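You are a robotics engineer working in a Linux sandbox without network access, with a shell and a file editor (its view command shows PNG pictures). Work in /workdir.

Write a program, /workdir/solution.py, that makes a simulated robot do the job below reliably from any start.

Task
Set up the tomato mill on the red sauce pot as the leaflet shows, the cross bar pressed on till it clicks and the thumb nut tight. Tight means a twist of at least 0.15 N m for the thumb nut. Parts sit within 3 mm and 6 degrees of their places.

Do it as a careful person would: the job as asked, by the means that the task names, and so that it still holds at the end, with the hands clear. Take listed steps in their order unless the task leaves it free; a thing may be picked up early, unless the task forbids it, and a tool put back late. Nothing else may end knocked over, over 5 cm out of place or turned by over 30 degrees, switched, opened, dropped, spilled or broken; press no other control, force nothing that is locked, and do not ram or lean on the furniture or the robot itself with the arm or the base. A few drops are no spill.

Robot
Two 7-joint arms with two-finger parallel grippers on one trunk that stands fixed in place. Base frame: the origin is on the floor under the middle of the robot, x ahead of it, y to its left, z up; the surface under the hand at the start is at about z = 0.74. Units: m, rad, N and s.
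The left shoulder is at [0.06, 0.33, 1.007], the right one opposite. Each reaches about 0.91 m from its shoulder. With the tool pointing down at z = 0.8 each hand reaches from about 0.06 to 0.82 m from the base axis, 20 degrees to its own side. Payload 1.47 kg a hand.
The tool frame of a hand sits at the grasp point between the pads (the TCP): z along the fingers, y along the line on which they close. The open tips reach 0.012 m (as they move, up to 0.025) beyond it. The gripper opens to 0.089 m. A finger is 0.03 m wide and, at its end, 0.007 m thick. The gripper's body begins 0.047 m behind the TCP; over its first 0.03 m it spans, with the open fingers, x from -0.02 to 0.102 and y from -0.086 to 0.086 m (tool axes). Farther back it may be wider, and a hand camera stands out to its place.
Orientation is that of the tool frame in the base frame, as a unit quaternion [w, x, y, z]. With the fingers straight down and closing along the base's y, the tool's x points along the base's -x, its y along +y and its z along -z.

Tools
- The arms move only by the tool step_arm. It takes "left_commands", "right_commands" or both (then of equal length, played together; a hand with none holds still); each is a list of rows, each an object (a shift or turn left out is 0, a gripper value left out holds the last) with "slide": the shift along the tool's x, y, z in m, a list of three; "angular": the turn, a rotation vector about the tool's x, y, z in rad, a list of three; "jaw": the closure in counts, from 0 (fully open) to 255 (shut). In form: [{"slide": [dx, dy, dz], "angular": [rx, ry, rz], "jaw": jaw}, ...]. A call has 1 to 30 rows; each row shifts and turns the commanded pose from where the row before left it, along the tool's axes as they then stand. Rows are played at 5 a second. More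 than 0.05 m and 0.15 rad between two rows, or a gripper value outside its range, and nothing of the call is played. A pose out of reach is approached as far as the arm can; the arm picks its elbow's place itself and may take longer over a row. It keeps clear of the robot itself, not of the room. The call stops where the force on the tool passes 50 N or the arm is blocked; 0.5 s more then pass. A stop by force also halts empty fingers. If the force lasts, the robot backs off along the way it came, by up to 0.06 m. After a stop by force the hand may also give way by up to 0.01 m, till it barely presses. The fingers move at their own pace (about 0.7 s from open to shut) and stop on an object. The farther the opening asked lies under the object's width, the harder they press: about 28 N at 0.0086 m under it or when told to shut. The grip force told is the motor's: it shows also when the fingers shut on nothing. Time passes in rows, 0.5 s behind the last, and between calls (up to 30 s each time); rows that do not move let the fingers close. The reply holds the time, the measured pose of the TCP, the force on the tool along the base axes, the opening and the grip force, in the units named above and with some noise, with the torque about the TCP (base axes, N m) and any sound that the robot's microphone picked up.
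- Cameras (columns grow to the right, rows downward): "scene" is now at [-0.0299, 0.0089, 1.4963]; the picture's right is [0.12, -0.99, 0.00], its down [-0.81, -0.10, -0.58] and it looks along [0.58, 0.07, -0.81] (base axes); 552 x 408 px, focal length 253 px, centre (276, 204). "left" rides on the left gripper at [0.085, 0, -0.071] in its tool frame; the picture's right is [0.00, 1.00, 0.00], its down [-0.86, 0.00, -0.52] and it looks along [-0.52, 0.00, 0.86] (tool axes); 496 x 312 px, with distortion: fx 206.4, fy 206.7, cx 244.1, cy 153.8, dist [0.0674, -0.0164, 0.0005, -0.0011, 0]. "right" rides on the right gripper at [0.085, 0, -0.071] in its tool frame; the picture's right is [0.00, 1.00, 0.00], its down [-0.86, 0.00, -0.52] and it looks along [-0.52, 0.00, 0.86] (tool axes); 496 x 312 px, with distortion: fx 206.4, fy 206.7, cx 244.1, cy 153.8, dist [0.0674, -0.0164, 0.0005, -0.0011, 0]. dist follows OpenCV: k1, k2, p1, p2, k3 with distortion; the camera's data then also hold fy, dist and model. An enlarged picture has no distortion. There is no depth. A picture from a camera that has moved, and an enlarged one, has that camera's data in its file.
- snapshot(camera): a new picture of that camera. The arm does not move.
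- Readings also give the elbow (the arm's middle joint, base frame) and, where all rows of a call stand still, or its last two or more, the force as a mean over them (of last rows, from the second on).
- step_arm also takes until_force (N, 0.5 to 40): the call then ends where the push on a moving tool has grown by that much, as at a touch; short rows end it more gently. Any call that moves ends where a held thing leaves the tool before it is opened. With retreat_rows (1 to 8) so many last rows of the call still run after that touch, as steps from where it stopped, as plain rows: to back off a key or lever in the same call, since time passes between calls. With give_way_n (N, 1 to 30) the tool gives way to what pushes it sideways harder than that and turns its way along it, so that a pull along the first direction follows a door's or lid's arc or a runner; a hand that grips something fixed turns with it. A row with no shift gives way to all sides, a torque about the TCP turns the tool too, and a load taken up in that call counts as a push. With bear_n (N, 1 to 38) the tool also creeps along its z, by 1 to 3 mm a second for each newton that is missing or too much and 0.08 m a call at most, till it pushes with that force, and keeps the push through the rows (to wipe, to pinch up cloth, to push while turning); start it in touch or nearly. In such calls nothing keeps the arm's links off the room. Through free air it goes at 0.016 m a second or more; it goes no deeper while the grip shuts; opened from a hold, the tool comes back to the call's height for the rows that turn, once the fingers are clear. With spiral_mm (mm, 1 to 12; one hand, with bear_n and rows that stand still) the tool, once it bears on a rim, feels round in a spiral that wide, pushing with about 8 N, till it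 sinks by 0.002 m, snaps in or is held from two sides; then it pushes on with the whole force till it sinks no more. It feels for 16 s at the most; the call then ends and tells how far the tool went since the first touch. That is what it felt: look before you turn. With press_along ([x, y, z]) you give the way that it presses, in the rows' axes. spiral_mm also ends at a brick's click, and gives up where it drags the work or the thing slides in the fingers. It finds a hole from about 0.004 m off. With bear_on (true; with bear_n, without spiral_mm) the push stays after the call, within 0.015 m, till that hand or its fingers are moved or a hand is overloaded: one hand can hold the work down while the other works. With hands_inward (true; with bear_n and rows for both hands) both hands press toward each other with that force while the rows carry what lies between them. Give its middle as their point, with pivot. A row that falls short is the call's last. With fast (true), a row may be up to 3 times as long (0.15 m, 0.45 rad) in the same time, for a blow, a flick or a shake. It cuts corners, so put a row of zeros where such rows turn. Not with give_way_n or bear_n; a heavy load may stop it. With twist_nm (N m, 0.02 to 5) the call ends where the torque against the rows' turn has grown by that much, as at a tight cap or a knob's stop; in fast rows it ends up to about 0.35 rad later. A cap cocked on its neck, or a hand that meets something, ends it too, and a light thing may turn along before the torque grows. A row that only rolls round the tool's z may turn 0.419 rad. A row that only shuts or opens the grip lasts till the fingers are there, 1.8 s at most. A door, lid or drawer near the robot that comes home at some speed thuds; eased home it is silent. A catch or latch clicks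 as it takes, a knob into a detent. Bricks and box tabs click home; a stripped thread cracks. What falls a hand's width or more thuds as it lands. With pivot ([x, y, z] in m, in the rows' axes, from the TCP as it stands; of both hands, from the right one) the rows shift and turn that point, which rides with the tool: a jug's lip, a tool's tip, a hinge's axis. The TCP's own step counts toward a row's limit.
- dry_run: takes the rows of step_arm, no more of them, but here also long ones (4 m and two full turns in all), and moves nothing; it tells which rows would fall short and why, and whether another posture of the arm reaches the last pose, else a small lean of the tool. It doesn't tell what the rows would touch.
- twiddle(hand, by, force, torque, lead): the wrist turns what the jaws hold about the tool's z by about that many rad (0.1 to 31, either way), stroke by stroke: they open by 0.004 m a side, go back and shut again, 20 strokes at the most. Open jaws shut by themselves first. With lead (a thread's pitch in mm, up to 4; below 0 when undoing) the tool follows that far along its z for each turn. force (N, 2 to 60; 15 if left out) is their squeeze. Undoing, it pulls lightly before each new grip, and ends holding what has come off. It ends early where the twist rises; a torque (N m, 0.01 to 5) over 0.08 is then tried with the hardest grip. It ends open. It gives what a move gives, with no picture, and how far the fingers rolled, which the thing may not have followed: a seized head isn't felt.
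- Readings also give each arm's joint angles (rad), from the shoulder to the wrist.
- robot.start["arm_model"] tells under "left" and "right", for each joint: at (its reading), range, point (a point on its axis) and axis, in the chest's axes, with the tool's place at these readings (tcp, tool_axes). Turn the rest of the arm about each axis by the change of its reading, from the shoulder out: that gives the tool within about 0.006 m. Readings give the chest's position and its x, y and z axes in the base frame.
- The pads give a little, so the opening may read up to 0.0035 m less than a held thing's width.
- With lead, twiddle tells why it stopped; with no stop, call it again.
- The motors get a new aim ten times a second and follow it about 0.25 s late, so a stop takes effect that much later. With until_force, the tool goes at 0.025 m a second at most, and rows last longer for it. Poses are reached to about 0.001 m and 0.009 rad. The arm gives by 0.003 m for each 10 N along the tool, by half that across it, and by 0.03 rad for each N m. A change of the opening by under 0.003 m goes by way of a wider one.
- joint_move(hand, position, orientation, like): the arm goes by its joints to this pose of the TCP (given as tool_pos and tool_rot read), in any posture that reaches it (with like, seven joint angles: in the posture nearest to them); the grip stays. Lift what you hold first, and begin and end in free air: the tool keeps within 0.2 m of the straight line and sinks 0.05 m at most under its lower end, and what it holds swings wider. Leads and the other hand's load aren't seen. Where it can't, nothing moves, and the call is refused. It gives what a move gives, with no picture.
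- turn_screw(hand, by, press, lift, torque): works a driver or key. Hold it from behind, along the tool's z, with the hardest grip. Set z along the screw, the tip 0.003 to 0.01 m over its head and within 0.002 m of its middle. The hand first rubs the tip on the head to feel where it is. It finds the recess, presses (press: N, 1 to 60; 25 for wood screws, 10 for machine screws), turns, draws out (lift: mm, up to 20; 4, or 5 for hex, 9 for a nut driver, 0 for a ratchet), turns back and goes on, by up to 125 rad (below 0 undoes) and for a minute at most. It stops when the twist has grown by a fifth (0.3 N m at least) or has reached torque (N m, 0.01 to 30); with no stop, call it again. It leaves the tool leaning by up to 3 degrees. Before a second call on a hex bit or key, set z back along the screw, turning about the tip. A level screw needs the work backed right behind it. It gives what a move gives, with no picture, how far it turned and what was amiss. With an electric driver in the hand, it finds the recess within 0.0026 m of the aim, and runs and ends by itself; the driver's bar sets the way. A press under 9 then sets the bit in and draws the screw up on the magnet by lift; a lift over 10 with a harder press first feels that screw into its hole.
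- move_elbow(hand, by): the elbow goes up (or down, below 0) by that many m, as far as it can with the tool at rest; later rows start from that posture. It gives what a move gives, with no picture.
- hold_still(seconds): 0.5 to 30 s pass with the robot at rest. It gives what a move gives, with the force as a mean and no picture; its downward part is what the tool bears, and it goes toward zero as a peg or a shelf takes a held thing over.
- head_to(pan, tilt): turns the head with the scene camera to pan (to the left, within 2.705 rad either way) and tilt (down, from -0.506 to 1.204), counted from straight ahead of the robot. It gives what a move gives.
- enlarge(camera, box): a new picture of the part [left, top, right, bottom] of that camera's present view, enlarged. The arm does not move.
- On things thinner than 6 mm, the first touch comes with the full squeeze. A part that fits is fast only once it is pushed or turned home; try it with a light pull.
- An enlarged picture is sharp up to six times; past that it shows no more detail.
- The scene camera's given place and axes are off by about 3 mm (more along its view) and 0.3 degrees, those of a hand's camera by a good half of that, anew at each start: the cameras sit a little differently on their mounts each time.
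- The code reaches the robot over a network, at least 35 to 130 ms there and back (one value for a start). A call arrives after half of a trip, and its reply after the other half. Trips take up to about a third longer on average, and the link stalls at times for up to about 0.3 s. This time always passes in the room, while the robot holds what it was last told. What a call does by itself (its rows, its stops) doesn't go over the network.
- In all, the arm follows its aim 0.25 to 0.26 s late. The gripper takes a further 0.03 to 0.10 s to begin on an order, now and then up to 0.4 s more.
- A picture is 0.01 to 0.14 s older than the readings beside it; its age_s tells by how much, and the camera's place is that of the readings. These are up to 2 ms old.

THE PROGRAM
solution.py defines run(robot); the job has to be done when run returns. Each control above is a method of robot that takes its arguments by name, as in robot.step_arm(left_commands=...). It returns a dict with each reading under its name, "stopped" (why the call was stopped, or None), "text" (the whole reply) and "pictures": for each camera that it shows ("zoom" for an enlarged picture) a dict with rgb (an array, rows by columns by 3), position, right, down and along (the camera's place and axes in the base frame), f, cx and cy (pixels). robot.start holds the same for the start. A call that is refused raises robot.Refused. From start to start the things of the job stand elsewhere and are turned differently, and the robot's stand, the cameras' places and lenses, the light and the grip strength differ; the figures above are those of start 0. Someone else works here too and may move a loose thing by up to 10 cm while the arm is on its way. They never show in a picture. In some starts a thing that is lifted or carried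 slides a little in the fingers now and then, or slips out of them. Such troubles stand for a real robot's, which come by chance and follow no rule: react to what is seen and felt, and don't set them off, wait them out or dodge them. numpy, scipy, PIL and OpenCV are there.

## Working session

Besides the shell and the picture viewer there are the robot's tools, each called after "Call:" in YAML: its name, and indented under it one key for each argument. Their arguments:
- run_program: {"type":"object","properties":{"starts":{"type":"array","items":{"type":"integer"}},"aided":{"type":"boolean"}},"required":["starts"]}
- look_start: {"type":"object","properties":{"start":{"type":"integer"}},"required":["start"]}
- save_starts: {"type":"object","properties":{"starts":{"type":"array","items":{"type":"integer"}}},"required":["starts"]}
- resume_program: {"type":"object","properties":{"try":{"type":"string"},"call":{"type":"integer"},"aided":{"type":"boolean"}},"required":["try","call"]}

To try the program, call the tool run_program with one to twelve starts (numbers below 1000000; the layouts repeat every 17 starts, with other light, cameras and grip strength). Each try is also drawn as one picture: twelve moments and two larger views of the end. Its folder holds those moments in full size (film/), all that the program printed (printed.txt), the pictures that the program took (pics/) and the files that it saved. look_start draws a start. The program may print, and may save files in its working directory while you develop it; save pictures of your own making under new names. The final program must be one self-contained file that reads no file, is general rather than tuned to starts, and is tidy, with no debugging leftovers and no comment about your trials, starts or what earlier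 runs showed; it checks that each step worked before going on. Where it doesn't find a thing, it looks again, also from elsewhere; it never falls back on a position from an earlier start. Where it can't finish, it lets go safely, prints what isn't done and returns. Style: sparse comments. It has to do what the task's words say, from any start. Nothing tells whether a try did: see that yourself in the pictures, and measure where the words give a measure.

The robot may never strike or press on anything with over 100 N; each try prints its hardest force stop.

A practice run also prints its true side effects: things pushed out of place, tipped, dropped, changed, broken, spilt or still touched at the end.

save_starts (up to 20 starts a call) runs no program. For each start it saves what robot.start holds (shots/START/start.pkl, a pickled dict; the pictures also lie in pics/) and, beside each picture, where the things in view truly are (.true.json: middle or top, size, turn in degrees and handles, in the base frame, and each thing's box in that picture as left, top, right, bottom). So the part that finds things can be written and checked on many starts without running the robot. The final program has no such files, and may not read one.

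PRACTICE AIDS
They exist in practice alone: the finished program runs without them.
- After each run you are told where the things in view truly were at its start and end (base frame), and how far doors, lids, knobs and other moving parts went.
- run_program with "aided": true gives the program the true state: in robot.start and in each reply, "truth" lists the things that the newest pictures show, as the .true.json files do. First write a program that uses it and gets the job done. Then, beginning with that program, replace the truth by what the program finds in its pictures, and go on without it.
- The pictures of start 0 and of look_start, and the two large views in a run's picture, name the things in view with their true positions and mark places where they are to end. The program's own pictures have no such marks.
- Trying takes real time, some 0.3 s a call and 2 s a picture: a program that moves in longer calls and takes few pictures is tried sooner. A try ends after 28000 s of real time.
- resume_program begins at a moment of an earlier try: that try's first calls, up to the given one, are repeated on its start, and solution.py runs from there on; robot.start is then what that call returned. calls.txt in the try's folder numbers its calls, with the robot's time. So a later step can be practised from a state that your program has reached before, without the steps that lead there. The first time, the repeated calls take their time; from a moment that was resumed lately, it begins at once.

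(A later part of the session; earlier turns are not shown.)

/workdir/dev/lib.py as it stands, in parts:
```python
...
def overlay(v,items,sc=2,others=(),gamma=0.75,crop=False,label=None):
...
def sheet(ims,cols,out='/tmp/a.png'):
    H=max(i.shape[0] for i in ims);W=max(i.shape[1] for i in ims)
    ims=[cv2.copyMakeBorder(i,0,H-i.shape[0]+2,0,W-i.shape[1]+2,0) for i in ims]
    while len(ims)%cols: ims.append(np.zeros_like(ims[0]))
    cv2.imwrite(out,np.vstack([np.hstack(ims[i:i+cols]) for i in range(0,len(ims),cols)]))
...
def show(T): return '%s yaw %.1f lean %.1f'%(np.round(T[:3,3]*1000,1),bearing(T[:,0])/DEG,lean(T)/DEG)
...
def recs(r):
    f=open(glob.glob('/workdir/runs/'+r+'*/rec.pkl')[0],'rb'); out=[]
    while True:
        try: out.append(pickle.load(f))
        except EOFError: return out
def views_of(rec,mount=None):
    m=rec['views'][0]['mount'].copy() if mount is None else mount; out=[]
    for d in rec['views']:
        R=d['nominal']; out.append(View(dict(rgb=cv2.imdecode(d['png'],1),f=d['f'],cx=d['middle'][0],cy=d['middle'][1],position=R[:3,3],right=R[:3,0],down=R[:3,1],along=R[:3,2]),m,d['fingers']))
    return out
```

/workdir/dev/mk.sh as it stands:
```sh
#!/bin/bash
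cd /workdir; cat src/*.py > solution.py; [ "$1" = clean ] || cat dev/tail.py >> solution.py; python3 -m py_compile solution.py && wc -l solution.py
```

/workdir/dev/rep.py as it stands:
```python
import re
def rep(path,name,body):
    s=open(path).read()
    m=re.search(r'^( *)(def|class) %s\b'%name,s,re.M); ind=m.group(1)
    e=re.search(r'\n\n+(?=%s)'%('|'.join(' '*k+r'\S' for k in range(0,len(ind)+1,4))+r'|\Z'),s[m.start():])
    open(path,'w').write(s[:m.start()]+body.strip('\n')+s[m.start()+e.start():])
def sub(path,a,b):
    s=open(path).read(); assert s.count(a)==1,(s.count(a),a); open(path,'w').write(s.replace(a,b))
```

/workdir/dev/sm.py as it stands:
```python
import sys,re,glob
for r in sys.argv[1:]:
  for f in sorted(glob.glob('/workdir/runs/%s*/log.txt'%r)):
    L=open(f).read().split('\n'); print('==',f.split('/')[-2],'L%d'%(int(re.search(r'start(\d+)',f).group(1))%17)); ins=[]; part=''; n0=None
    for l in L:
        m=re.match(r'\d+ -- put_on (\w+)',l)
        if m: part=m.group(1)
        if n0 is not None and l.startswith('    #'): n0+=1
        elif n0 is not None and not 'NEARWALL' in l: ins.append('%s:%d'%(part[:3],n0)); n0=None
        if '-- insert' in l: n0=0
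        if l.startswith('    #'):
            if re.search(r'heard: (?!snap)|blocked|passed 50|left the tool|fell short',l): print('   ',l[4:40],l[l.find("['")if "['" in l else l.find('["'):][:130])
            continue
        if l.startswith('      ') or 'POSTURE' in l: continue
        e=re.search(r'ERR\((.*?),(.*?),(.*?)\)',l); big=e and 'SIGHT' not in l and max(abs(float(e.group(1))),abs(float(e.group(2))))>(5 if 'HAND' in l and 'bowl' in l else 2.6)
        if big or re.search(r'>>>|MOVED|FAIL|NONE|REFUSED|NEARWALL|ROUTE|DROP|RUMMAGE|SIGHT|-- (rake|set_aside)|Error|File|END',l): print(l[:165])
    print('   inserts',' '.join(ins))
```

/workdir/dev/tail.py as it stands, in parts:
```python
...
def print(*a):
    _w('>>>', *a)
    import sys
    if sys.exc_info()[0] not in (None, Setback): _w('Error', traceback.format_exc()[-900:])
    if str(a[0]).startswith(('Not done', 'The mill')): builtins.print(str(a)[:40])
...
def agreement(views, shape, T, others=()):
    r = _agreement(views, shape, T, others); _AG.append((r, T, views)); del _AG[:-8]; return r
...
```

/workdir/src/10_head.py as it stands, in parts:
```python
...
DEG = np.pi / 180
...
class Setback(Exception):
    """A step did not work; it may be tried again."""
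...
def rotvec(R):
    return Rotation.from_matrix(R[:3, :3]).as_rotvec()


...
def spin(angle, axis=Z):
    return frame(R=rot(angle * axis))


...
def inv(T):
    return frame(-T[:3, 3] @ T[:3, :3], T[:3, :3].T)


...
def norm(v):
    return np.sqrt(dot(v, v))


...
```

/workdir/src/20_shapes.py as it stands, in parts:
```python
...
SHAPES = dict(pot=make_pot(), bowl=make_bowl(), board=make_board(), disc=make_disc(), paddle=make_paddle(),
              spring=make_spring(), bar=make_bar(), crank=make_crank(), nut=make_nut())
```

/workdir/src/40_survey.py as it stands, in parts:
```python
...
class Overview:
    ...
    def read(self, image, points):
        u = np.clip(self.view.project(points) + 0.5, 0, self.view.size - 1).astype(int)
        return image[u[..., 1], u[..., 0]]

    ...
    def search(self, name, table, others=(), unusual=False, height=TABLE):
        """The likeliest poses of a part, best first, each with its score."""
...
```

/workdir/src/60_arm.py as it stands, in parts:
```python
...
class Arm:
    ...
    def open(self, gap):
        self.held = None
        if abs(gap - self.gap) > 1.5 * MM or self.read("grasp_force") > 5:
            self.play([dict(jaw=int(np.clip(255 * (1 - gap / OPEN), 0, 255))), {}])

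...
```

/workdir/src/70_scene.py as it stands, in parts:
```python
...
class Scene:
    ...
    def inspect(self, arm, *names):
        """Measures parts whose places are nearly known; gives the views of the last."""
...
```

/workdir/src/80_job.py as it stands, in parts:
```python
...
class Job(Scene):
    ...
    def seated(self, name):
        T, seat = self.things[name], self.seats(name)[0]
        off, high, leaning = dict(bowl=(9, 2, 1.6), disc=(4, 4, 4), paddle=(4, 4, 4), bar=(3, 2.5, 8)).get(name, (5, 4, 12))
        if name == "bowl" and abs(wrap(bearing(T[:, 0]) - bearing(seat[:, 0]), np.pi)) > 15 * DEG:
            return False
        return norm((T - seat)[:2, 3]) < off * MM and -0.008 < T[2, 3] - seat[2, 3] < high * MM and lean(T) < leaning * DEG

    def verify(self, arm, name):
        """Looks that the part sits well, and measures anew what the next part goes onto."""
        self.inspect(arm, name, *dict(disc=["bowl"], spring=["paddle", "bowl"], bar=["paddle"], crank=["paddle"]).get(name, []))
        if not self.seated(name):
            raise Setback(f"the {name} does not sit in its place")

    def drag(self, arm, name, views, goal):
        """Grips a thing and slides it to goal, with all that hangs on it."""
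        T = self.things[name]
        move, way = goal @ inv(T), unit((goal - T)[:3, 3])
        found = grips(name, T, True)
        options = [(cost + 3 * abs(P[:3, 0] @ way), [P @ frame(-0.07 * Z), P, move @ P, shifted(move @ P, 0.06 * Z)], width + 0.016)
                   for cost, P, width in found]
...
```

```bash
cd /workdir; for f in runs/03[89]_*/log.txt runs/04[01]_*/log.txt; do awk '/install crank/{print last; exit} /MATCH#[0-9]+ paddle ok/{for(i=1;i<=NF;i++) if($i ~ /^dy/) last=$i}' $f; done | tr '\n' ' '; echo; grep -E "MATCH#[0-9]+ paddle" runs/041_start262/log.txt | cut -c1-130; export OMP_NUM_THREADS=1; rm -f /tmp/a.png; cat > /tmp/v.py <<'E'
exec(open('/workdir/dev/lib.py').read())
R=recs('041_start262'); r=R[45]; V=views_of(r); sh=SHAPES['paddle']; oth=[(SHAPES[n],P) for n,P in r['things'].items() if n in('bowl','disc','spring','bar')]
print([(a,agreement(V,sh,r['T']@spin(a*DEG),oth).round(3).tolist()) for a in range(-16,8,2)], show(r['guess']))
sheet([overlay(v,[(sh,r['T'])],2,oth) for v in V],2)
E
python3 /tmp/v.py
```

```text
dy-0.0 dy-0.2 dy0.1 dy0.5 dy0.8 dy1.9 dy0.1 dy-0.0 dy-0.6 dy0.4 dy1.6 dy0.0 dy0.0 dy-4.8 dy0.5 dy-0.6 dy0.1 dy0.2 dy0.6 dy0.2 dy0.6 dy0.8 dy-0.9 dy0.1 dy-0.5 dy-0.9 dy0.4 dy0.0 dy-0.5 dy-0.6 dy0.4 dy9.6 dy-0.0 
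219 MATCH#22 paddle ok [0.81 0.77] (350.2,-380.8,741.2) y-60.4 l8.0 ERR(0.5,-0.6,7.6) dy-0.4 tilt8 cpu3 
267 MATCH#28 paddle ok [0.73 0.72] (571.2,39.8,812.0) y-37.8 l0.2 ERR(0.0,-0.2,0.9) dy0.2 tilt0 cpu1 
344 MATCH#36 paddle ok [0.71 0.58] (570.7,39.6,810.1) y-37.4 l0.2 ERR(-0.1,-0.2,-1.0) dy0.6 tilt0 cpu1 
402 MATCH#45 paddle ok [0.67 0.56] (570.3,39.6,810.7) y-28.4 l0.2 ERR(-0.5,-0.3,-0.4) dy9.6 tilt0 cpu1 
658 MATCH#59 paddle ok [0.57 0.69] (571.0,39.8,813.0) y-39.4 l0.3 ERR(-0.3,-0.3,2.0) dy-1.4 tilt0 cpu1 
711 MATCH#67 paddle ok [0.7 0.6] (570.6,39.2,811.1) y-38.4 l0.7 ERR(0.0,-0.3,0.9) dy-0.4 tilt1 cpu2 
[(-16, [0.592, 0.524]), (-14, [0.602, 0.535]), (-12, [0.634, 0.528]), (-10, [0.655, 0.536]), (-8, [0.694, 0.537]), (-6, [0.664, 0.54]), (-4, [0.656, 0.548]), (-2, [0.655, 0.556]), (0, [0.675, 0.564]), (2, [0.667, 0.553]), (4, [0.638, 0.551]), (6, [0.626, 0.531])] [570.7  39.6 810.1] yaw -37.4 lean 0.2
```

View /tmp/a.png

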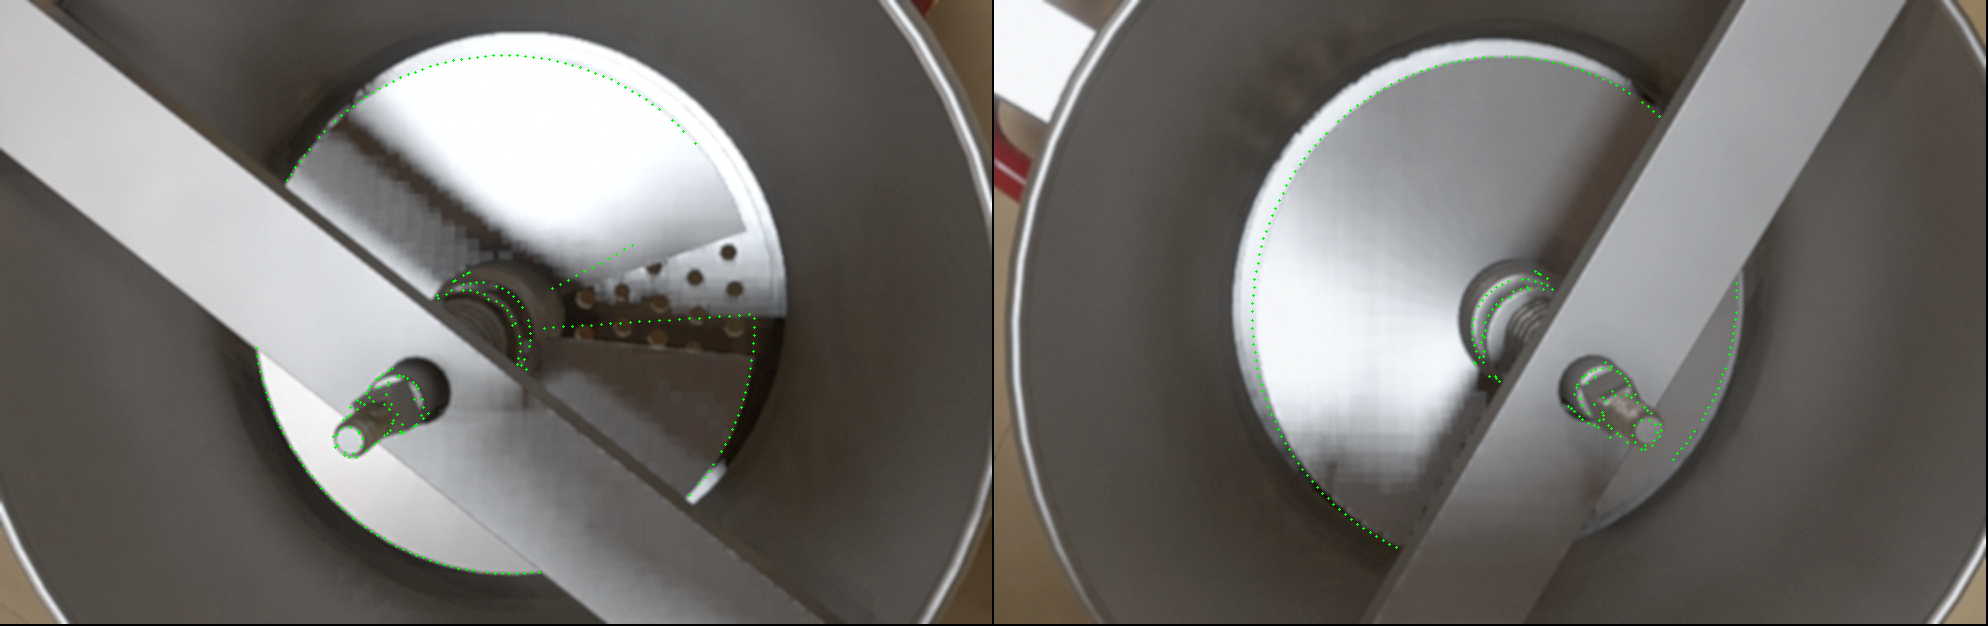

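```bash
cd /workdir; python3 - <<'E'
import glob,re
for f in sorted(glob.glob('runs/03[789]_*/log.txt')+glob.glob('runs/04[01]_*/log.txt')):
    out=[]; st=''
    for l in open(f):
        m=re.search(r'-- (install \w+|tighten)',l)
        if m: st=m.group(1).split()[-1][:3]
        m=re.search(r'MATCH#\d+ paddle ok.*\(\S+,\S+,(\S+)\) y(\S+) .*dy(\S+) ',l)
        if m and float(m.group(1))>800: out.append((st,round(float(m.group(2))-float(m.group(3))),float(m.group(3))))
    d=[(b[0],b[1]-a[1],b[2]) for a,b in zip(out,out[1:]) if abs(b[1]-a[1])>1 or abs(b[2])>2]
    if d or (out and abs(out[0][2])>2): print(f[5:17],out[0],d)
E
```

```text
037_start209 ('pad', -69, 0.2) [('pad', -33, -0.3)]
037_start215 ('pad', -26, 0.6) [('bar', 360, -177.1), ('bar', 2, -177.3), ('cra', -360, 167.0)]
040_start242 ('pad', 93, -0.3) [('bar', -2, -0.4)]
040_start243 ('pad', -68, -0.1) [('bar', 0, -4.8)]
040_start249 ('pad', -57, 0.4) [('cra', -2, 0.2)]
040_start250 ('pad', -79, 16.5) []
041_start262 ('pad', -38, 0.2) [('bar', 0, 9.6)]
```

```bash
cd /workdir; python3 - <<'E'
exec(open('dev/rep.py').read())
p='src/80_job.py'
rep(p,'verify','''
    def verify(self, arm, name):
        """Looks that the part sits well, and measures anew what the next part goes onto."""
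        before = dict(self.things)
        self.inspect(arm, name, *dict(disc=["bowl"], spring=["paddle", "bowl"], bar=["paddle"], crank=["paddle"]).get(name, []))
        if name == "bar":
            # The bar shades the blade, so the paddle's turn is better known from before.
            paddle = self.things["paddle"]
            self.things["paddle"] = paddle @ spin(rotvec(before["paddle"] @ inv(paddle))[2])
        if not self.seated(name):
            raise Setback(f"the {name} does not sit in its place")
''')
E
dev/mk.sh
```

```text
2130 solution.py
```

Call:
run_program:
  starts: [264,265,266,267,268,269,270,271,272,273,274,278]
  aided: true

```text
start 264: the program ran to its end; ended at 859 s after 447 calls; force stops 0; side effects: none; picture: runs/044_start264/film.png
truly, at the start (base frame, m): sauce pot middle [0.686, -0.107, 0.79], turned -5.0 degrees; mill bowl middle [0.691, 0.161, 0.788], turned -84.0 degrees; sieve disc middle [0.564, -0.305, 0.751], turned -16.0 degrees; mill paddle middle [0.724, -0.577, 0.8], turned 94.0 degrees; coil spring middle [0.546, -0.56, 0.757], turned -168.0 degrees; mill crank middle [0.61, -0.458, 0.765], turned -108.0 degrees; cross bar middle [0.579, -0.619, 0.744], turned -9.0 degrees; thumb nut middle [0.724, -0.241, 0.75], turned -67.0 degrees
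truly, at the end (base frame, m): sauce pot middle [0.686, -0.107, 0.79], turned -5.0 degrees; mill bowl middle [0.635, -0.103, 0.852], turned 85.0 degrees; sieve disc middle [0.689, -0.109, 0.819], turned 34.0 degrees; mill paddle middle [0.688, -0.108, 0.872], turned 41.0 degrees; coil spring middle [0.687, -0.107, 0.871], turned 148.0 degrees; mill crank middle [0.655, -0.079, 0.93], turned 138.0 degrees; cross bar middle [0.687, -0.108, 0.892], turned 84.0 degrees; thumb nut middle [0.686, -0.107, 0.928], turned 76.0 degrees
('The mill is set up.',)

start 265: the program ran to its end; ended at 878 s after 464 calls; force stops 0; side effects: none; picture: runs/044_start265/film.png
truly, at the start (base frame, m): sauce pot middle [0.459, 0.029, 0.79], turned -171.0 degrees; mill bowl middle [0.608, 0.337, 0.788], turned -67.0 degrees; sieve disc middle [0.368, -0.165, 0.751], turned 103.0 degrees; mill paddle middle [0.731, -0.277, 0.801], turned -147.0 degrees; coil spring middle [0.527, -0.545, 0.757], turned 64.0 degrees; mill crank middle [0.411, -0.334, 0.765], turned -161.0 degrees; cross bar middle [0.359, -0.451, 0.744], turned 171.0 degrees; thumb nut middle [0.497, -0.255, 0.75], turned -174.0 degrees; drying board middle [0.635, -0.258, 0.754], turned -71.0 degrees
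truly, at the end (base frame, m): sauce pot middle [0.459, 0.029, 0.79], turned -171.0 degrees; mill bowl middle [0.407, 0.021, 0.852], turned 99.0 degrees; sieve disc middle [0.46, 0.029, 0.819], turned 117.0 degrees; mill paddle middle [0.46, 0.03, 0.872], turned 134.0 degrees; coil spring middle [0.459, 0.03, 0.871], turned 33.0 degrees; mill crank middle [0.427, 0.057, 0.93], turned 139.0 degrees; cross bar middle [0.459, 0.029, 0.892], turned -81.0 degrees; thumb nut middle [0.458, 0.03, 0.928], turned -4.0 degrees
('The mill is set up.',)

start 266: the program ran to its end; ended at 936 s after 493 calls; force stops 0; side effects: none; picture: runs/044_start266/film.png
truly, at the start (base frame, m): sauce pot middle [0.548, 0.032, 0.79], turned -176.0 degrees; mill bowl middle [0.616, 0.402, 0.788], turned 109.0 degrees; sieve disc middle [0.471, -0.175, 0.751], turned 63.0 degrees; mill paddle middle [0.773, -0.405, 0.8], turned -79.0 degrees; coil spring middle [0.703, -0.241, 0.748], turned 86.0 degrees; mill crank middle [0.474, -0.343, 0.765], turned 6.0 degrees; cross bar middle [0.558, -0.444, 0.744], turned 2.0 degrees; thumb nut middle [0.675, -0.303, 0.75], turned 163.0 degrees; drying board middle [0.771, -0.23, 0.754], turned -94.0 degrees
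truly, at the end (base frame, m): sauce pot middle [0.548, 0.032, 0.79], turned -176.0 degrees; mill bowl middle [0.496, 0.027, 0.852], turned 94.0 degrees; sieve disc middle [0.548, 0.03, 0.819], turned 38.0 degrees; mill paddle middle [0.548, 0.031, 0.871], turned 42.0 degrees; coil spring middle [0.547, 0.031, 0.871], turned 111.0 degrees; mill crank middle [0.517, 0.059, 0.931], turned 137.0 degrees; cross bar middle [0.548, 0.03, 0.892], turned 94.0 degrees; thumb nut middle [0.547, 0.031, 0.928], turned -165.0 degrees
('The mill is set up.',)

start 267: the program ran to its end; ended at 984 s after 517 calls; force stops 0; side effects: none; picture: runs/044_start267/film.png
truly, at the start (base frame, m): sauce pot middle [0.725, 0.113, 0.79], turned 180.0 degrees; mill bowl middle [0.557, 0.397, 0.788], turned -67.0 degrees; sieve disc middle [0.475, -0.065, 0.751], turned -133.0 degrees; mill paddle middle [0.814, -0.062, 0.801], turned -151.0 degrees; coil spring middle [0.698, -0.289, 0.748], turned -1.0 degrees; mill crank middle [0.505, -0.22, 0.765], turned 0.0 degrees; cross bar middle [0.646, -0.32, 0.744], turned -4.0 degrees; thumb nut middle [0.574, -0.38, 0.75], turned -8.0 degrees
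truly, at the end (base frame, m): sauce pot middle [0.584, 0.07, 0.79], turned 179.0 degrees; mill bowl middle [0.532, 0.071, 0.852], turned 89.0 degrees; sieve disc middle [0.585, 0.07, 0.819], turned -164.0 degrees; mill paddle middle [0.584, 0.07, 0.871], turned 41.0 degrees; coil spring middle [0.584, 0.07, 0.871], turned 148.0 degrees; mill crank middle [0.553, 0.099, 0.93], turned 137.0 degrees; cross bar middle [0.584, 0.07, 0.892], turned 89.0 degrees; thumb nut middle [0.583, 0.071, 0.928], turned 108.0 degrees
('The mill is set up.',)

start 268: the program ran to its end; ended at 788 s after 426 calls; force stops 0; side effects: none; picture: runs/044_start268/film.png
truly, at the start (base frame, m): sauce pot middle [0.65, -0.028, 0.79], turned -95.0 degrees; mill bowl middle [0.562, 0.317, 0.788], turned -136.0 degrees; sieve disc middle [0.359, -0.106, 0.751], turned -16.0 degrees; mill paddle middle [0.493, -0.52, 0.8], turned -80.0 degrees; coil spring middle [0.657, -0.312, 0.769], turned -106.0 degrees; mill crank middle [0.486, -0.255, 0.765], turned -158.0 degrees; cross bar middle [0.345, -0.396, 0.744], turned -9.0 degrees; thumb nut middle [0.478, -0.091, 0.75], turned -143.0 degrees; drying board middle [0.654, -0.313, 0.754], turned -123.0 degrees; tomato mill leaflet middle [0.878, -0.006, 0.873], turned -90.0 degrees
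truly, at the end (base frame, m): sauce pot middle [0.65, -0.028, 0.79], turned -95.0 degrees; mill bowl middle [0.654, 0.025, 0.852], turned -5.0 degrees; sieve disc middle [0.65, -0.027, 0.819], turned 92.0 degrees; mill paddle middle [0.65, -0.027, 0.871], turned -137.0 degrees; coil spring middle [0.649, -0.027, 0.871], turned 129.0 degrees; mill crank middle [0.618, 0.0, 0.931], turned 139.0 degrees; cross bar middle [0.65, -0.028, 0.892], turned -5.0 degrees; thumb nut middle [0.649, -0.027, 0.928], turned -4.0 degrees
('The mill is set up.',)

start 269: the program ran to its end; ended at 970 s after 503 calls; force stops 0; side effects: none; picture: runs/044_start269/film.png
truly, at the start (base frame, m): sauce pot middle [0.548, 0.092, 0.79], turned 0.0 degrees; mill bowl middle [0.525, 0.388, 0.788], turned 72.0 degrees; sieve disc middle [0.392, -0.121, 0.751], turned 72.0 degrees; mill paddle middle [0.685, -0.115, 0.812], turned -2.0 degrees; coil spring middle [0.494, -0.165, 0.757], turned -54.0 degrees; mill crank middle [0.513, -0.272, 0.765], turned -10.0 degrees; cross bar middle [0.575, -0.398, 0.744], turned -164.0 degrees; thumb nut middle [0.829, -0.189, 0.75], turned -72.0 degrees; drying board middle [0.641, -0.191, 0.754], turned -90.0 degrees
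truly, at the end (base frame, m): sauce pot middle [0.548, 0.092, 0.79], turned 0.0 degrees; mill bowl middle [0.496, 0.092, 0.852], turned 90.0 degrees; sieve disc middle [0.548, 0.091, 0.819], turned 34.0 degrees; mill paddle middle [0.548, 0.091, 0.871], turned 134.0 degrees; coil spring middle [0.548, 0.091, 0.871], turned 105.0 degrees; mill crank middle [0.516, 0.118, 0.931], turned 140.0 degrees; cross bar middle [0.549, 0.092, 0.892], turned -90.0 degrees; thumb nut middle [0.548, 0.092, 0.928], turned -12.0 degrees
('The mill is set up.',)

start 270: the program ran to its end; ended at 946 s after 538 calls; force stops 0; side effects: none; picture: runs/044_start270/film.png
truly, at the start (base frame, m): sauce pot middle [0.635, 0.008, 0.79], turned 4.0 degrees; mill bowl middle [0.495, 0.297, 0.788], turned -5.0 degrees; sieve disc middle [0.397, -0.293, 0.751], turned 76.0 degrees; mill paddle middle [0.716, -0.175, 0.801], turned 93.0 degrees; coil spring middle [0.666, -0.266, 0.769], turned -134.0 degrees; mill crank middle [0.372, -0.04, 0.765], turned -173.0 degrees; cross bar middle [0.64, -0.426, 0.744], turned -10.0 degrees; thumb nut middle [0.518, -0.525, 0.75], turned 156.0 degrees; drying board middle [0.63, -0.245, 0.754], turned -88.0 degrees
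truly, at the end (base frame, m): sauce pot middle [0.635, 0.008, 0.79], turned 4.0 degrees; mill bowl middle [0.583, 0.004, 0.852], turned 94.0 degrees; sieve disc middle [0.635, 0.007, 0.819], turned -145.0 degrees; mill paddle middle [0.635, 0.008, 0.871], turned 102.0 degrees; coil spring middle [0.635, 0.008, 0.871], turned -156.0 degrees; mill crank middle [0.621, 0.047, 0.93], turned 109.0 degrees; cross bar middle [0.635, 0.007, 0.892], turned 94.0 degrees; thumb nut middle [0.635, 0.009, 0.928], turned 119.0 degrees
('The mill is set up.',)

start 271: the program ran to its end; ended at 772 s after 416 calls; force stops 0; side effects: none; picture: runs/044_start271/film.png
truly, at the start (base frame, m): sauce pot middle [0.533, 0.078, 0.79], turned -4.0 degrees; mill bowl middle [0.533, 0.378, 0.788], turned -72.0 degrees; sieve disc middle [0.438, -0.149, 0.751], turned 51.0 degrees; mill paddle middle [0.714, -0.351, 0.801], turned -6.0 degrees; coil spring middle [0.495, -0.42, 0.765], turned 32.0 degrees; mill crank middle [0.411, -0.292, 0.765], turned -136.0 degrees; cross bar middle [0.436, -0.408, 0.744], turned -14.0 degrees; thumb nut middle [0.639, -0.481, 0.75], turned 21.0 degrees; drying board middle [0.654, -0.25, 0.754], turned -101.0 degrees
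truly, at the end (base frame, m): sauce pot middle [0.533, 0.078, 0.79], turned -4.0 degrees; mill bowl middle [0.481, 0.081, 0.852], turned 86.0 degrees; sieve disc middle [0.533, 0.077, 0.819], turned 135.0 degrees; mill paddle middle [0.533, 0.078, 0.871], turned -139.0 degrees; coil spring middle [0.532, 0.078, 0.871], turned -94.0 degrees; mill crank middle [0.502, 0.106, 0.93], turned 138.0 degrees; cross bar middle [0.533, 0.078, 0.892], turned 86.0 degrees; thumb nut middle [0.532, 0.079, 0.928], turned 172.0 degrees
('The mill is set up.',)

start 272: the program ran to its end; ended at 885 s after 466 calls; force stops 0; side effects: none; picture: runs/044_start272/film.png
truly, at the start (base frame, m): sauce pot middle [0.592, 0.063, 0.79], turned -6.0 degrees; mill bowl middle [0.451, 0.38, 0.788], turned 61.0 degrees; sieve disc middle [0.363, -0.13, 0.751], turned 104.0 degrees; mill paddle middle [0.557, -0.391, 0.8], turned 154.0 degrees; coil spring middle [0.693, -0.247, 0.757], turned 87.0 degrees; mill crank middle [0.332, -0.242, 0.765], turned -6.0 degrees; cross bar middle [0.402, -0.346, 0.744], turned 26.0 degrees; thumb nut middle [0.55, -0.226, 0.75], turned 13.0 degrees; drying board middle [0.635, -0.185, 0.754], turned -90.0 degrees
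truly, at the end (base frame, m): sauce pot middle [0.592, 0.063, 0.79], turned -6.0 degrees; mill bowl middle [0.541, 0.069, 0.852], turned 84.0 degrees; sieve disc middle [0.594, 0.064, 0.819], turned -168.0 degrees; mill paddle middle [0.593, 0.064, 0.872], turned 39.0 degrees; coil spring middle [0.592, 0.064, 0.871], turned -68.0 degrees; mill crank middle [0.562, 0.093, 0.93], turned 136.0 degrees; cross bar middle [0.593, 0.064, 0.892], turned 84.0 degrees; thumb nut middle [0.591, 0.065, 0.928], turned 104.0 degrees
('The mill is set up.',)

start 273: the program ran to its end; ended at 803 s after 446 calls; force stops 0; side effects: none; picture: runs/044_start273/film.png
truly, at the start (base frame, m): sauce pot middle [0.664, 0.075, 0.79], turned -1.0 degrees; mill bowl middle [0.619, 0.381, 0.788], turned -3.0 degrees; sieve disc middle [0.422, -0.063, 0.751], turned 69.0 degrees; mill paddle middle [0.573, -0.414, 0.8], turned -94.0 degrees; coil spring middle [0.758, -0.272, 0.769], turned -109.0 degrees; mill crank middle [0.643, -0.192, 0.765], turned -1.0 degrees; cross bar middle [0.578, -0.361, 0.744], turned -26.0 degrees; thumb nut middle [0.629, -0.101, 0.75], turned -59.0 degrees
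truly, at the end (base frame, m): sauce pot middle [0.604, 0.043, 0.79], turned -2.0 degrees; mill bowl middle [0.552, 0.044, 0.852], turned 88.0 degrees; sieve disc middle [0.605, 0.041, 0.819], turned -47.0 degrees; mill paddle middle [0.604, 0.042, 0.872], turned 130.0 degrees; coil spring middle [0.604, 0.041, 0.871], turned 99.0 degrees; mill crank middle [0.573, 0.071, 0.93], turned 136.0 degrees; cross bar middle [0.604, 0.042, 0.892], turned 88.0 degrees; thumb nut middle [0.603, 0.043, 0.928], turned 0.0 degrees
('The mill is set up.',)

start 274: the program ran to its end; ended at 1052 s after 557 calls; force stops 0; side effects: none; picture: runs/044_start274/film.png
truly, at the start (base frame, m): sauce pot middle [0.61, 0.08, 0.79], turned 0.0 degrees; mill bowl middle [0.629, 0.387, 0.788], turned -48.0 degrees; sieve disc middle [0.551, -0.104, 0.751], turned 21.0 degrees; mill paddle middle [0.654, -0.38, 0.8], turned -128.0 degrees; coil spring middle [0.781, -0.213, 0.757], turned -88.0 degrees; mill crank middle [0.5, -0.256, 0.765], turned 111.0 degrees; cross bar middle [0.49, -0.361, 0.744], turned 0.0 degrees; thumb nut middle [0.585, -0.258, 0.75], turned 55.0 degrees
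truly, at the end (base frame, m): sauce pot middle [0.581, 0.07, 0.79], turned -1.0 degrees; mill bowl middle [0.529, 0.07, 0.852], turned 89.0 degrees; sieve disc middle [0.582, 0.069, 0.819], turned 50.0 degrees; mill paddle middle [0.581, 0.069, 0.871], turned 134.0 degrees; coil spring middle [0.582, 0.069, 0.871], turned 163.0 degrees; mill crank middle [0.549, 0.096, 0.93], turned 140.0 degrees; cross bar middle [0.582, 0.069, 0.892], turned 89.0 degrees; thumb nut middle [0.58, 0.07, 0.928], turned 174.0 degrees
('The mill is set up.',)

start 278: the program ran to its end; ended at 1250 s after 625 calls; force stops 0; side effects: none; picture: runs/044_start278/film.png
truly, at the start (base frame, m): sauce pot middle [0.554, -0.028, 0.79], turned -1.0 degrees; mill bowl middle [0.503, 0.296, 0.788], turned -123.0 degrees; sieve disc middle [0.489, -0.217, 0.751], turned -33.0 degrees; mill paddle middle [0.625, -0.427, 0.8], turned -166.0 degrees; coil spring middle [0.676, -0.145, 0.757], turned 6.0 degrees; mill crank middle [0.476, -0.414, 0.765], turned -113.0 degrees; cross bar middle [0.537, -0.542, 0.744], turned 179.0 degrees; drying board middle [0.649, -0.289, 0.754], turned -96.0 degrees
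truly, at the end (base frame, m): sauce pot middle [0.554, -0.028, 0.79], turned -1.0 degrees; mill bowl middle [0.503, -0.028, 0.852], turned 89.0 degrees; sieve disc middle [0.556, -0.028, 0.819], turned -4.0 degrees; mill paddle middle [0.556, -0.028, 0.871], turned 133.0 degrees; coil spring middle [0.556, -0.028, 0.871], turned -28.0 degrees; mill crank middle [0.525, -0.001, 0.931], turned 140.0 degrees; cross bar middle [0.555, -0.029, 0.892], turned -91.0 degrees; thumb nut middle [0.556, -0.028, 0.928], turned 13.0 degrees
('The mill is set up.',)
```

```bash
cd /workdir; python3 dev/sm.py 044 | grep -v -E 'NONE|looking further|END cpu|is set up' | cut -c1-150 | head -100; grep -h " WALL" runs/044*/log.txt | tr '\n' ' '
```

```text
== 044_start264 L9
90 -- set_aside call 40
390 -- set_aside call 247
   inserts bow:14 dis:12 pad:17 spr:39 bar:22 cra:19 nut:13
== 044_start265 L10
    #226 joint_move r t341.8 p[495.3, -5 ['stopped (right hand): the held thing left the tool; the commanded pose is now the measured one']
342 >>> setback: the bar slipped out of the hand
367 MATCH#40 bar FAIL [0.05 0.01] (260.2,-420.5,751.7) y165.7 l0.5 ERR(-312.8,-315.5,10.8) dy-69.3 tilt0 cpu1 
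372 SIGHT#41 bar ['(562.6,-121.2,740.0) y55.5 l0.0ERR(-10.4,-16.2,0.0) dy0.5 tilt0', '(554.4,-119.9,751.8) y55.4 l86.9ERR(-15.3,-17.1,-0.3) dy0.4 tilt
403 >>> setback: the bar has been moved
801 ROUTE#70 cpu6 cost 2 stops 3 held None from (484.5,-118.8,934.4) y-25.2 l140.0 to (311.8,66.8,931.0) y114.1 l140.0
850 ROUTE#75 cpu6 cost 2 stops 3 held None from (483.4,-118.5,933.6) y-25.2 l140.0 to (310.4,66.9,930.3) y114.1 l140.0
   inserts bow:13 dis:11 pad:16 spr:40 bar:23 cra:19 nut:13
== 044_start266 L11
366 -- set_aside call 228
396 >>> setback: the hand did not get hold of the bar
501 >>> setback: the bar does not sit in its place
521 MATCH#48 spring FAIL [0.52 0.07] (541.8,29.1,849.3) y137.5 l2.2 ERR(-8.9,-4.9,-5.2) dy0.0 tilt0 cpu0 
521 >>> the spring is not where it was expected: something may have fallen on it
528 RUMMAGE#49 bar 729 [0.68 0.54] (548.3,33.5,887.7) y-86.3 l0.2 ERR(0.3,0.5,-0.6) dy-0.3 tilt0 cpu29
   inserts bow:13 dis:11 pad:18 spr:40 bar:60 cra:19 nut:14
== 044_start267 L12
    #56 joint_move l t120.9 p[550.2, 320 ['heard: thud']
    #57 joint_move l t122.2 p[559.9, 298 ['stopped (left hand): the held thing left the tool; the commanded pose is now the measured one']
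122 >>> setback: the bowl slipped out of the hand
131 MATCH#7 bowl FAIL [0.08 0.07] (488.4,354.4,740.0) y36.0 l0.0 ERR(36.4,29.0,0.1) dy-0.0 tilt0 cpu3 
136 SIGHT#8 bowl ['(450.8,317.9,740.1) y36.3 l0.2ERR(-1.0,-7.4,0.1) dy0.3 tilt0'] cpu33
    #94 joint_move l t210.3 p[542.6, 274 ['stopped (left hand): the held thing left the tool; the commanded pose is now the measured one']
210 >>> setback: the bowl slipped out of the hand
457 >>> setback: the hand did not get hold of the spring
467 MATCH#42 spring FAIL [0.14 0.11] (670.3,-336.1,754.2) y170.0 l87.4 ERR(30.1,-48.7,9.8) dy0.0 tilt90 cpu1 
472 SIGHT#43 spring ['(637.2,-256.9,748.1) y2.8 l89.8ERR(-4.9,-2.5,3.0) dy0.0 tilt90'] cpu1
   inserts bow:13 dis:11 pad:16 spr:39 bar:22 cra:19 nut:14
== 044_start268 L13
342 MATCH#31 spring ok [0.63 0.6 ] (649.5,-29.1,850.4) y-2.5 l1.7 ERR(0.1,-3.0,-4.0) dy0.0 tilt0 cpu0 
   inserts bow:14 dis:12 pad:17 spr:39 bar:35 cra:18 nut:14
== 044_start269 L14
220 >>> setback: the paddle slipped out of the hand
    #123 joint_move r t221.0 p[610.3, -1 ['stopped (right hand): the held thing left the tool; the commanded pose is now the measured one']
223 SIGHT#21 bowl ['(547.1,95.6,803.7) y178.9 l0.2ERR(0.2,1.4,-0.3) dy-0.1 tilt0'] cpu30
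436 -- set_aside call 263
    #332 joint_move r t534.3 p[592.8, 29 ['stopped (right hand): the held thing left the tool; the commanded pose is now the measured one']
534 >>> setback: the crank slipped out of the hand
560 MATCH#57 crank FAIL [0.01 0.05] (448.2,-257.2,740.0) y0.2 l0.0 ERR(-91.3,-83.6,-0.0) dy9.2 tilt11 cpu1 
563 SIGHT#58 crank ['(549.8,-172.0,740.0) y-11.1 l0.0ERR(10.3,1.6,-0.0) dy-2.1 tilt11'] cpu2
   inserts bow:14 dis:11 pad:17 spr:39 bar:22 cra:19 nut:13
== 044_start270 L15
75 GRASP#3 bowl the bowl has been moved [0.9  0.85 0.04] (488.8,244.9,740.2) y84.7 l0.1 ERR(-3.8,-71.3,0.2) dy-0.3 tilt0 gap 19.0
75 >>> setback: the bowl has been moved
84 MATCH#4 bowl FAIL [0.07 0.03] (496.9,265.4,740.0) y69.9 l0.0 ERR(3.5,-60.8,0.1) dy-15.1 tilt0 cpu4 
91 SIGHT#5 bowl ['(497.3,328.5,739.9) y85.1 l0.1ERR(3.8,2.3,0.0) dy0.1 tilt0'] cpu28
159 ROUTE#11 cpu6 cost 2 stops 3 held bowl from (542.5,403.0,842.6) y-33.1 l155.0 to (550.6,47.8,941.6) y64.8 l152.7
555 -- set_aside call 391
   inserts bow:14 dis:10 pad:17 spr:39 bar:68 bar:28 cra:18 nut:13
== 044_start271 L16
   inserts bow:13 dis:10 pad:17 spr:39 bar:32 cra:18 nut:13
== 044_start272 L0
177 >>> setback: the hand did not get hold of the disc
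188 MATCH#12 disc FAIL [0.11 0.07] (388.3,-143.6,743.6) y-15.7 l3.4 ERR(-57.1,-4.1,0.2) dy0.0 tilt0 cpu0 
191 SIGHT#13 disc ['(445.4,-133.3,740.0) y0.4 l0.0ERR(0.4,5.7,-0.0) dy0.0 tilt0'] cpu1
   inserts bow:14 dis:11 pad:17 spr:39 bar:21 cra:18 nut:13
== 044_start273 L1
438 BASE#48 bowl MOVED [0.81] (604.4,48.6,804.0) y178.6 l0.5 ERR(0.3,1.2,-0.3) dy-0.4 tilt0 gap 22.2
   inserts bow:14 dis:11 pad:18 spr:38 bar:22 cra:37 nut:13
== 044_start274 L2
    #243 step_arm r t379.2 p[489.8, -361 ['stopped in row 7 (right hand): the held thing left the tool; the commanded pose is now the measured one']
379 >>> setback: the bar slipped out of the hand
    #306 joint_move r t468.4 p[579.1, 76 ['heard: thud', 'stopped (right hand): the held thing left the tool; the commanded pose is now the measured o
468 >>> setback: the crank slipped out of the hand
491 MATCH#52 crank FAIL [0.08 0.07] (519.6,-321.4,740.0) y88.3 l0.0 ERR(-68.0,-135.9,-0.0) dy-28.7 tilt0 cpu1 
494 SIGHT#53 crank ['(594.4,-184.6,740.0) y116.6 l0.0ERR(6.8,0.9,-0.0) dy-0.4 tilt0'] cpu1
    #347 joint_move r t527.3 p[579.6, -1 ['heard: thud']
527 >>> setback: the crank slipped out of the hand
    #348 joint_move r t528.4 p[579.6, -1 ['stopped (right hand): the held thing left the tool; the commanded pose is now the measured one']
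531 SIGHT#57 bowl ['(591.7,69.7,804.7) y177.9 l0.8ERR(8.2,1.5,0.1) dy-0.1 tilt0'] cpu37
589 MATCH#61 crank FAIL [0.1  0.07] (579.7,-210.2,740.0) y99.7 l0.0 ERR(-0.0,90.8,2.0) dy8.7 tilt86 cpu1 
593 SIGHT#62 crank ['(611.5,-299.6,751.9) y90.7 l88.7ERR(11.8,1.1,2.2) dy-0.3 tilt86'] cpu1
606 MATCH#63 crank ok [0.69 0.81] (604.4,-299.9,750.8) y91.1 l86.4 ERR(4.7,0.6,1.8) dy0.1 tilt86 cpu2 
623 GRASP#64 crank ok [0.7  0.66 0.78] (604.9,-300.1,750.8) y91.1 l85.1 ERR(5.2,0.4,1.7) dy0.1 tilt86 gap 24.7
625 -- set_aside call 395
   inserts bow:14 dis:11 pad:17 spr:39 bar:21 cra:24 nut:13
== 044_start278 L6
    #41 joint_move l t91.3 p[486.0, 115. ['stopped (left hand): the held thing left the tool; the commanded pose is now the measured one']
91 >>> setback: the bowl slipped out of the hand
98 MATCH#5 bowl FAIL [0.09 0.07] (442.1,348.9,740.0) y-53.3 l0.0 ERR(-31.9,183.7,0.1) dy-55.3 tilt0 cpu3 
104 SIGHT#6 bowl ['(472.8,161.6,740.0) y2.5 l0.1ERR(-1.2,-3.5,0.0) dy0.5 tilt0', '(472.8,161.5,739.9) y-104.3 l0.1ERR(-1.2,-3.6,-0.1) dy-106.3 tilt0']
415 -- rake bar call 254
    #272 step_arm r t459.6 p[535.3, -506 ['stopped in row 7 (right hand): the held thing left the tool; the commanded pose is now the measured one']
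460 >>> setback: the bar slipped out of the hand
491 -- set_aside call 285
    #304 joint_move r t527.7 p[558.2, -6 ['stopped (right hand): the held thing left the tool; the commanded pose is now the measured one']
528 >>> setback: the bar slipped out of the hand
551 MATCH#52 bar FAIL [0.02 0.03] (455.3,-324.7,740.0) y54.8 l0.0 ERR(-120.7,-240.7,-83.0) dy-22.2 tilt81 cpu2 
556 SIGHT#53 bar [] cpu3
573 RUMMAGE#54 bar 3809 [0.7  0.71 0.76] (572.7,-83.3,878.1) y-103.3 l81.3 ERR(0.6,0.0,-1.0) dy-0.3 tilt81 cpu70
615 RUMMAGE#55 bar 729 [0.78 0.68 0.73] (572.6,-83.2,878.3) y-103.3 l81.1 ERR(0.5,0.1,-0.7) dy-0.3 tilt81 cpu38
661 -- set_aside call 350
    #374 joint_move r t715.3 p[370.5, 14 ['stopped (right hand): the held thing left the tool; the commanded pose is now the measured one']
715 >>> setback: the bar slipped out of the hand
    #375 step_arm r t716.1 p[370.3, 140. ['stopped in row 1 (right hand): the held thing left the tool; the commanded pose is now the measured one']
33 WALL -0.6980 32 WALL -0.5985 33 WALL -0.5465 32 WALL -0.4965 33 WALL -0.5960 32 WALL -0.4970 31 WALL -0.5980 33 WALL -0.5470 30 WALL -0.4985 29 WALL -0.4970 33 WALL -0.4965 33 WALL -0.5970 
```

```bash
cd /workdir; grep -v -E '^    #|NONE' runs/044_start266/log.txt | sed -n '/^4[0-9][0-9] -- put_on bar/,/install crank/p' | cut -c1-150; python3 dev/sm.py 044 | grep -v -E 'NONE|looking further|END cpu|is set up' | cut -c1-150 | tail -n +101; python3 - <<'E'
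import glob,re,ast,numpy as np
rows=[]
for f in sorted(glob.glob('runs/03[8]_*/log.txt')+glob.glob('runs/04[014]_*/log.txt')):
    s=open(f).read()
    if 'The mill is set up' not in s: continue
    t={m.group(1):ast.literal_eval(m.group(2)) for m in re.finditer(r'^      (\w+) (\{.*\})',s[s.index('END cpu'):],re.M)}
    c=lambda n:np.array(t[n]['centre'][:2]); y=np.radians(t['bowl']['yaw']+90); b=c('bowl')-0.052*np.array([np.cos(y),np.sin(y)])
    rows.append([np.linalg.norm(b-c('pot'))*1e3,abs((t['bowl']['yaw']-t['pot']['yaw'])%180-90)]+[np.linalg.norm(c(n)-r)*1e3 for n in('disc','paddle','bar','nut') for r in (b,c('pot'))]+[max(t[n]['tilt'] for n in ('bowl','disc','paddle','spring','bar','crank','nut'))])
rows=np.array(rows); np.set_printoptions(precision=1,suppress=True,linewidth=150); print(len(rows)); print(rows.mean(0)); print(rows.max(0))
E
```

```text
430 -- put_on bar call 261
436 BASE#42 bowl ok [0.82] (547.4,33.4,804.3) y-176.3 l0.5 ERR(-0.3,-0.6,0.0) dy-0.3 tilt0 gap 23.7
436 HAND#43 bar ok [0.8, 0.8, 0.8, 0.8] d [-0.1  0.1  0.1] [-0.  -0.1  0. ] (549.3,34.9,956.2) y93.6 l0.2 ERR(0.3,0.9,-0.1) dy-0.4 tilt0 cpu1
440 HAND#44 bar ok [0.79, 0.77, 0.79, 0.76] d [-0.3 -0.2  0. ] [ 0.   0.2 -0.1] (550.0,33.9,935.8) y93.6 l0.1 ERR(0.0,-0.1,-0.3) dy-0.4 tilt0 cpu1
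442 -- insert call 269
491 -- click call 329
501 MATCH#45 bar ok [0.8  0.56] (551.1,35.3,881.8) y93.7 l10.4 ERR(2.4,2.3,-8.7) dy-0.3 tilt0 cpu1 
501 MATCH#46 paddle ok [0.66 0.69] (549.0,34.5,811.1) y-61.8 l0.3 ERR(0.0,0.2,0.1) dy0.2 tilt0 cpu1 
501 >>> setback: the bar does not sit in its place
501 -- back_off call 338
501 -- back_off call 338
501 -- install bar call 338
510 MATCH#47 bowl ok [0.71 0.67] (547.8,33.8,804.4) y-176.2 l0.1 ERR(-0.0,0.1,0.5) dy-0.2 tilt0 cpu3 
521 MATCH#48 spring FAIL [0.52 0.07] (541.8,29.1,849.3) y137.5 l2.2 ERR(-8.9,-4.9,-5.2) dy0.0 tilt0 cpu0 
521 >>> the spring is not where it was expected: something may have fallen on it
528 RUMMAGE#49 bar 729 [0.68 0.54] (548.3,33.5,887.7) y-86.3 l0.2 ERR(0.3,0.5,-0.6) dy-0.3 tilt0 cpu29
528 MATCH#50 bar ok [0.72 0.52] (548.1,33.4,887.6) y-86.3 l1.9 ERR(0.2,0.5,-1.1) dy-0.3 tilt0 cpu1 
528 -- install crank call 353
    #402 joint_move r t764.6 p[389.9, 15 ['stopped (right hand): the held thing left the tool; the commanded pose is now the measured one']
765 >>> setback: the bar slipped out of the hand
    #403 step_arm r t765.4 p[389.9, 150. ['stopped in row 1 (right hand): the held thing left the tool; the commanded pose is now the measured one']
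   inserts bow:11 dis:11 pad:17 spr:39 bar:33 cra:20 nut:15
45
[ 1.2  0.2  1.4  2.   0.9  1.1  0.8  1.2  1.4  1.2 13. ]
[  2.8   1.    2.7   3.6   2.    3.2   1.5   2.8   2.7   3.  179. ]
```

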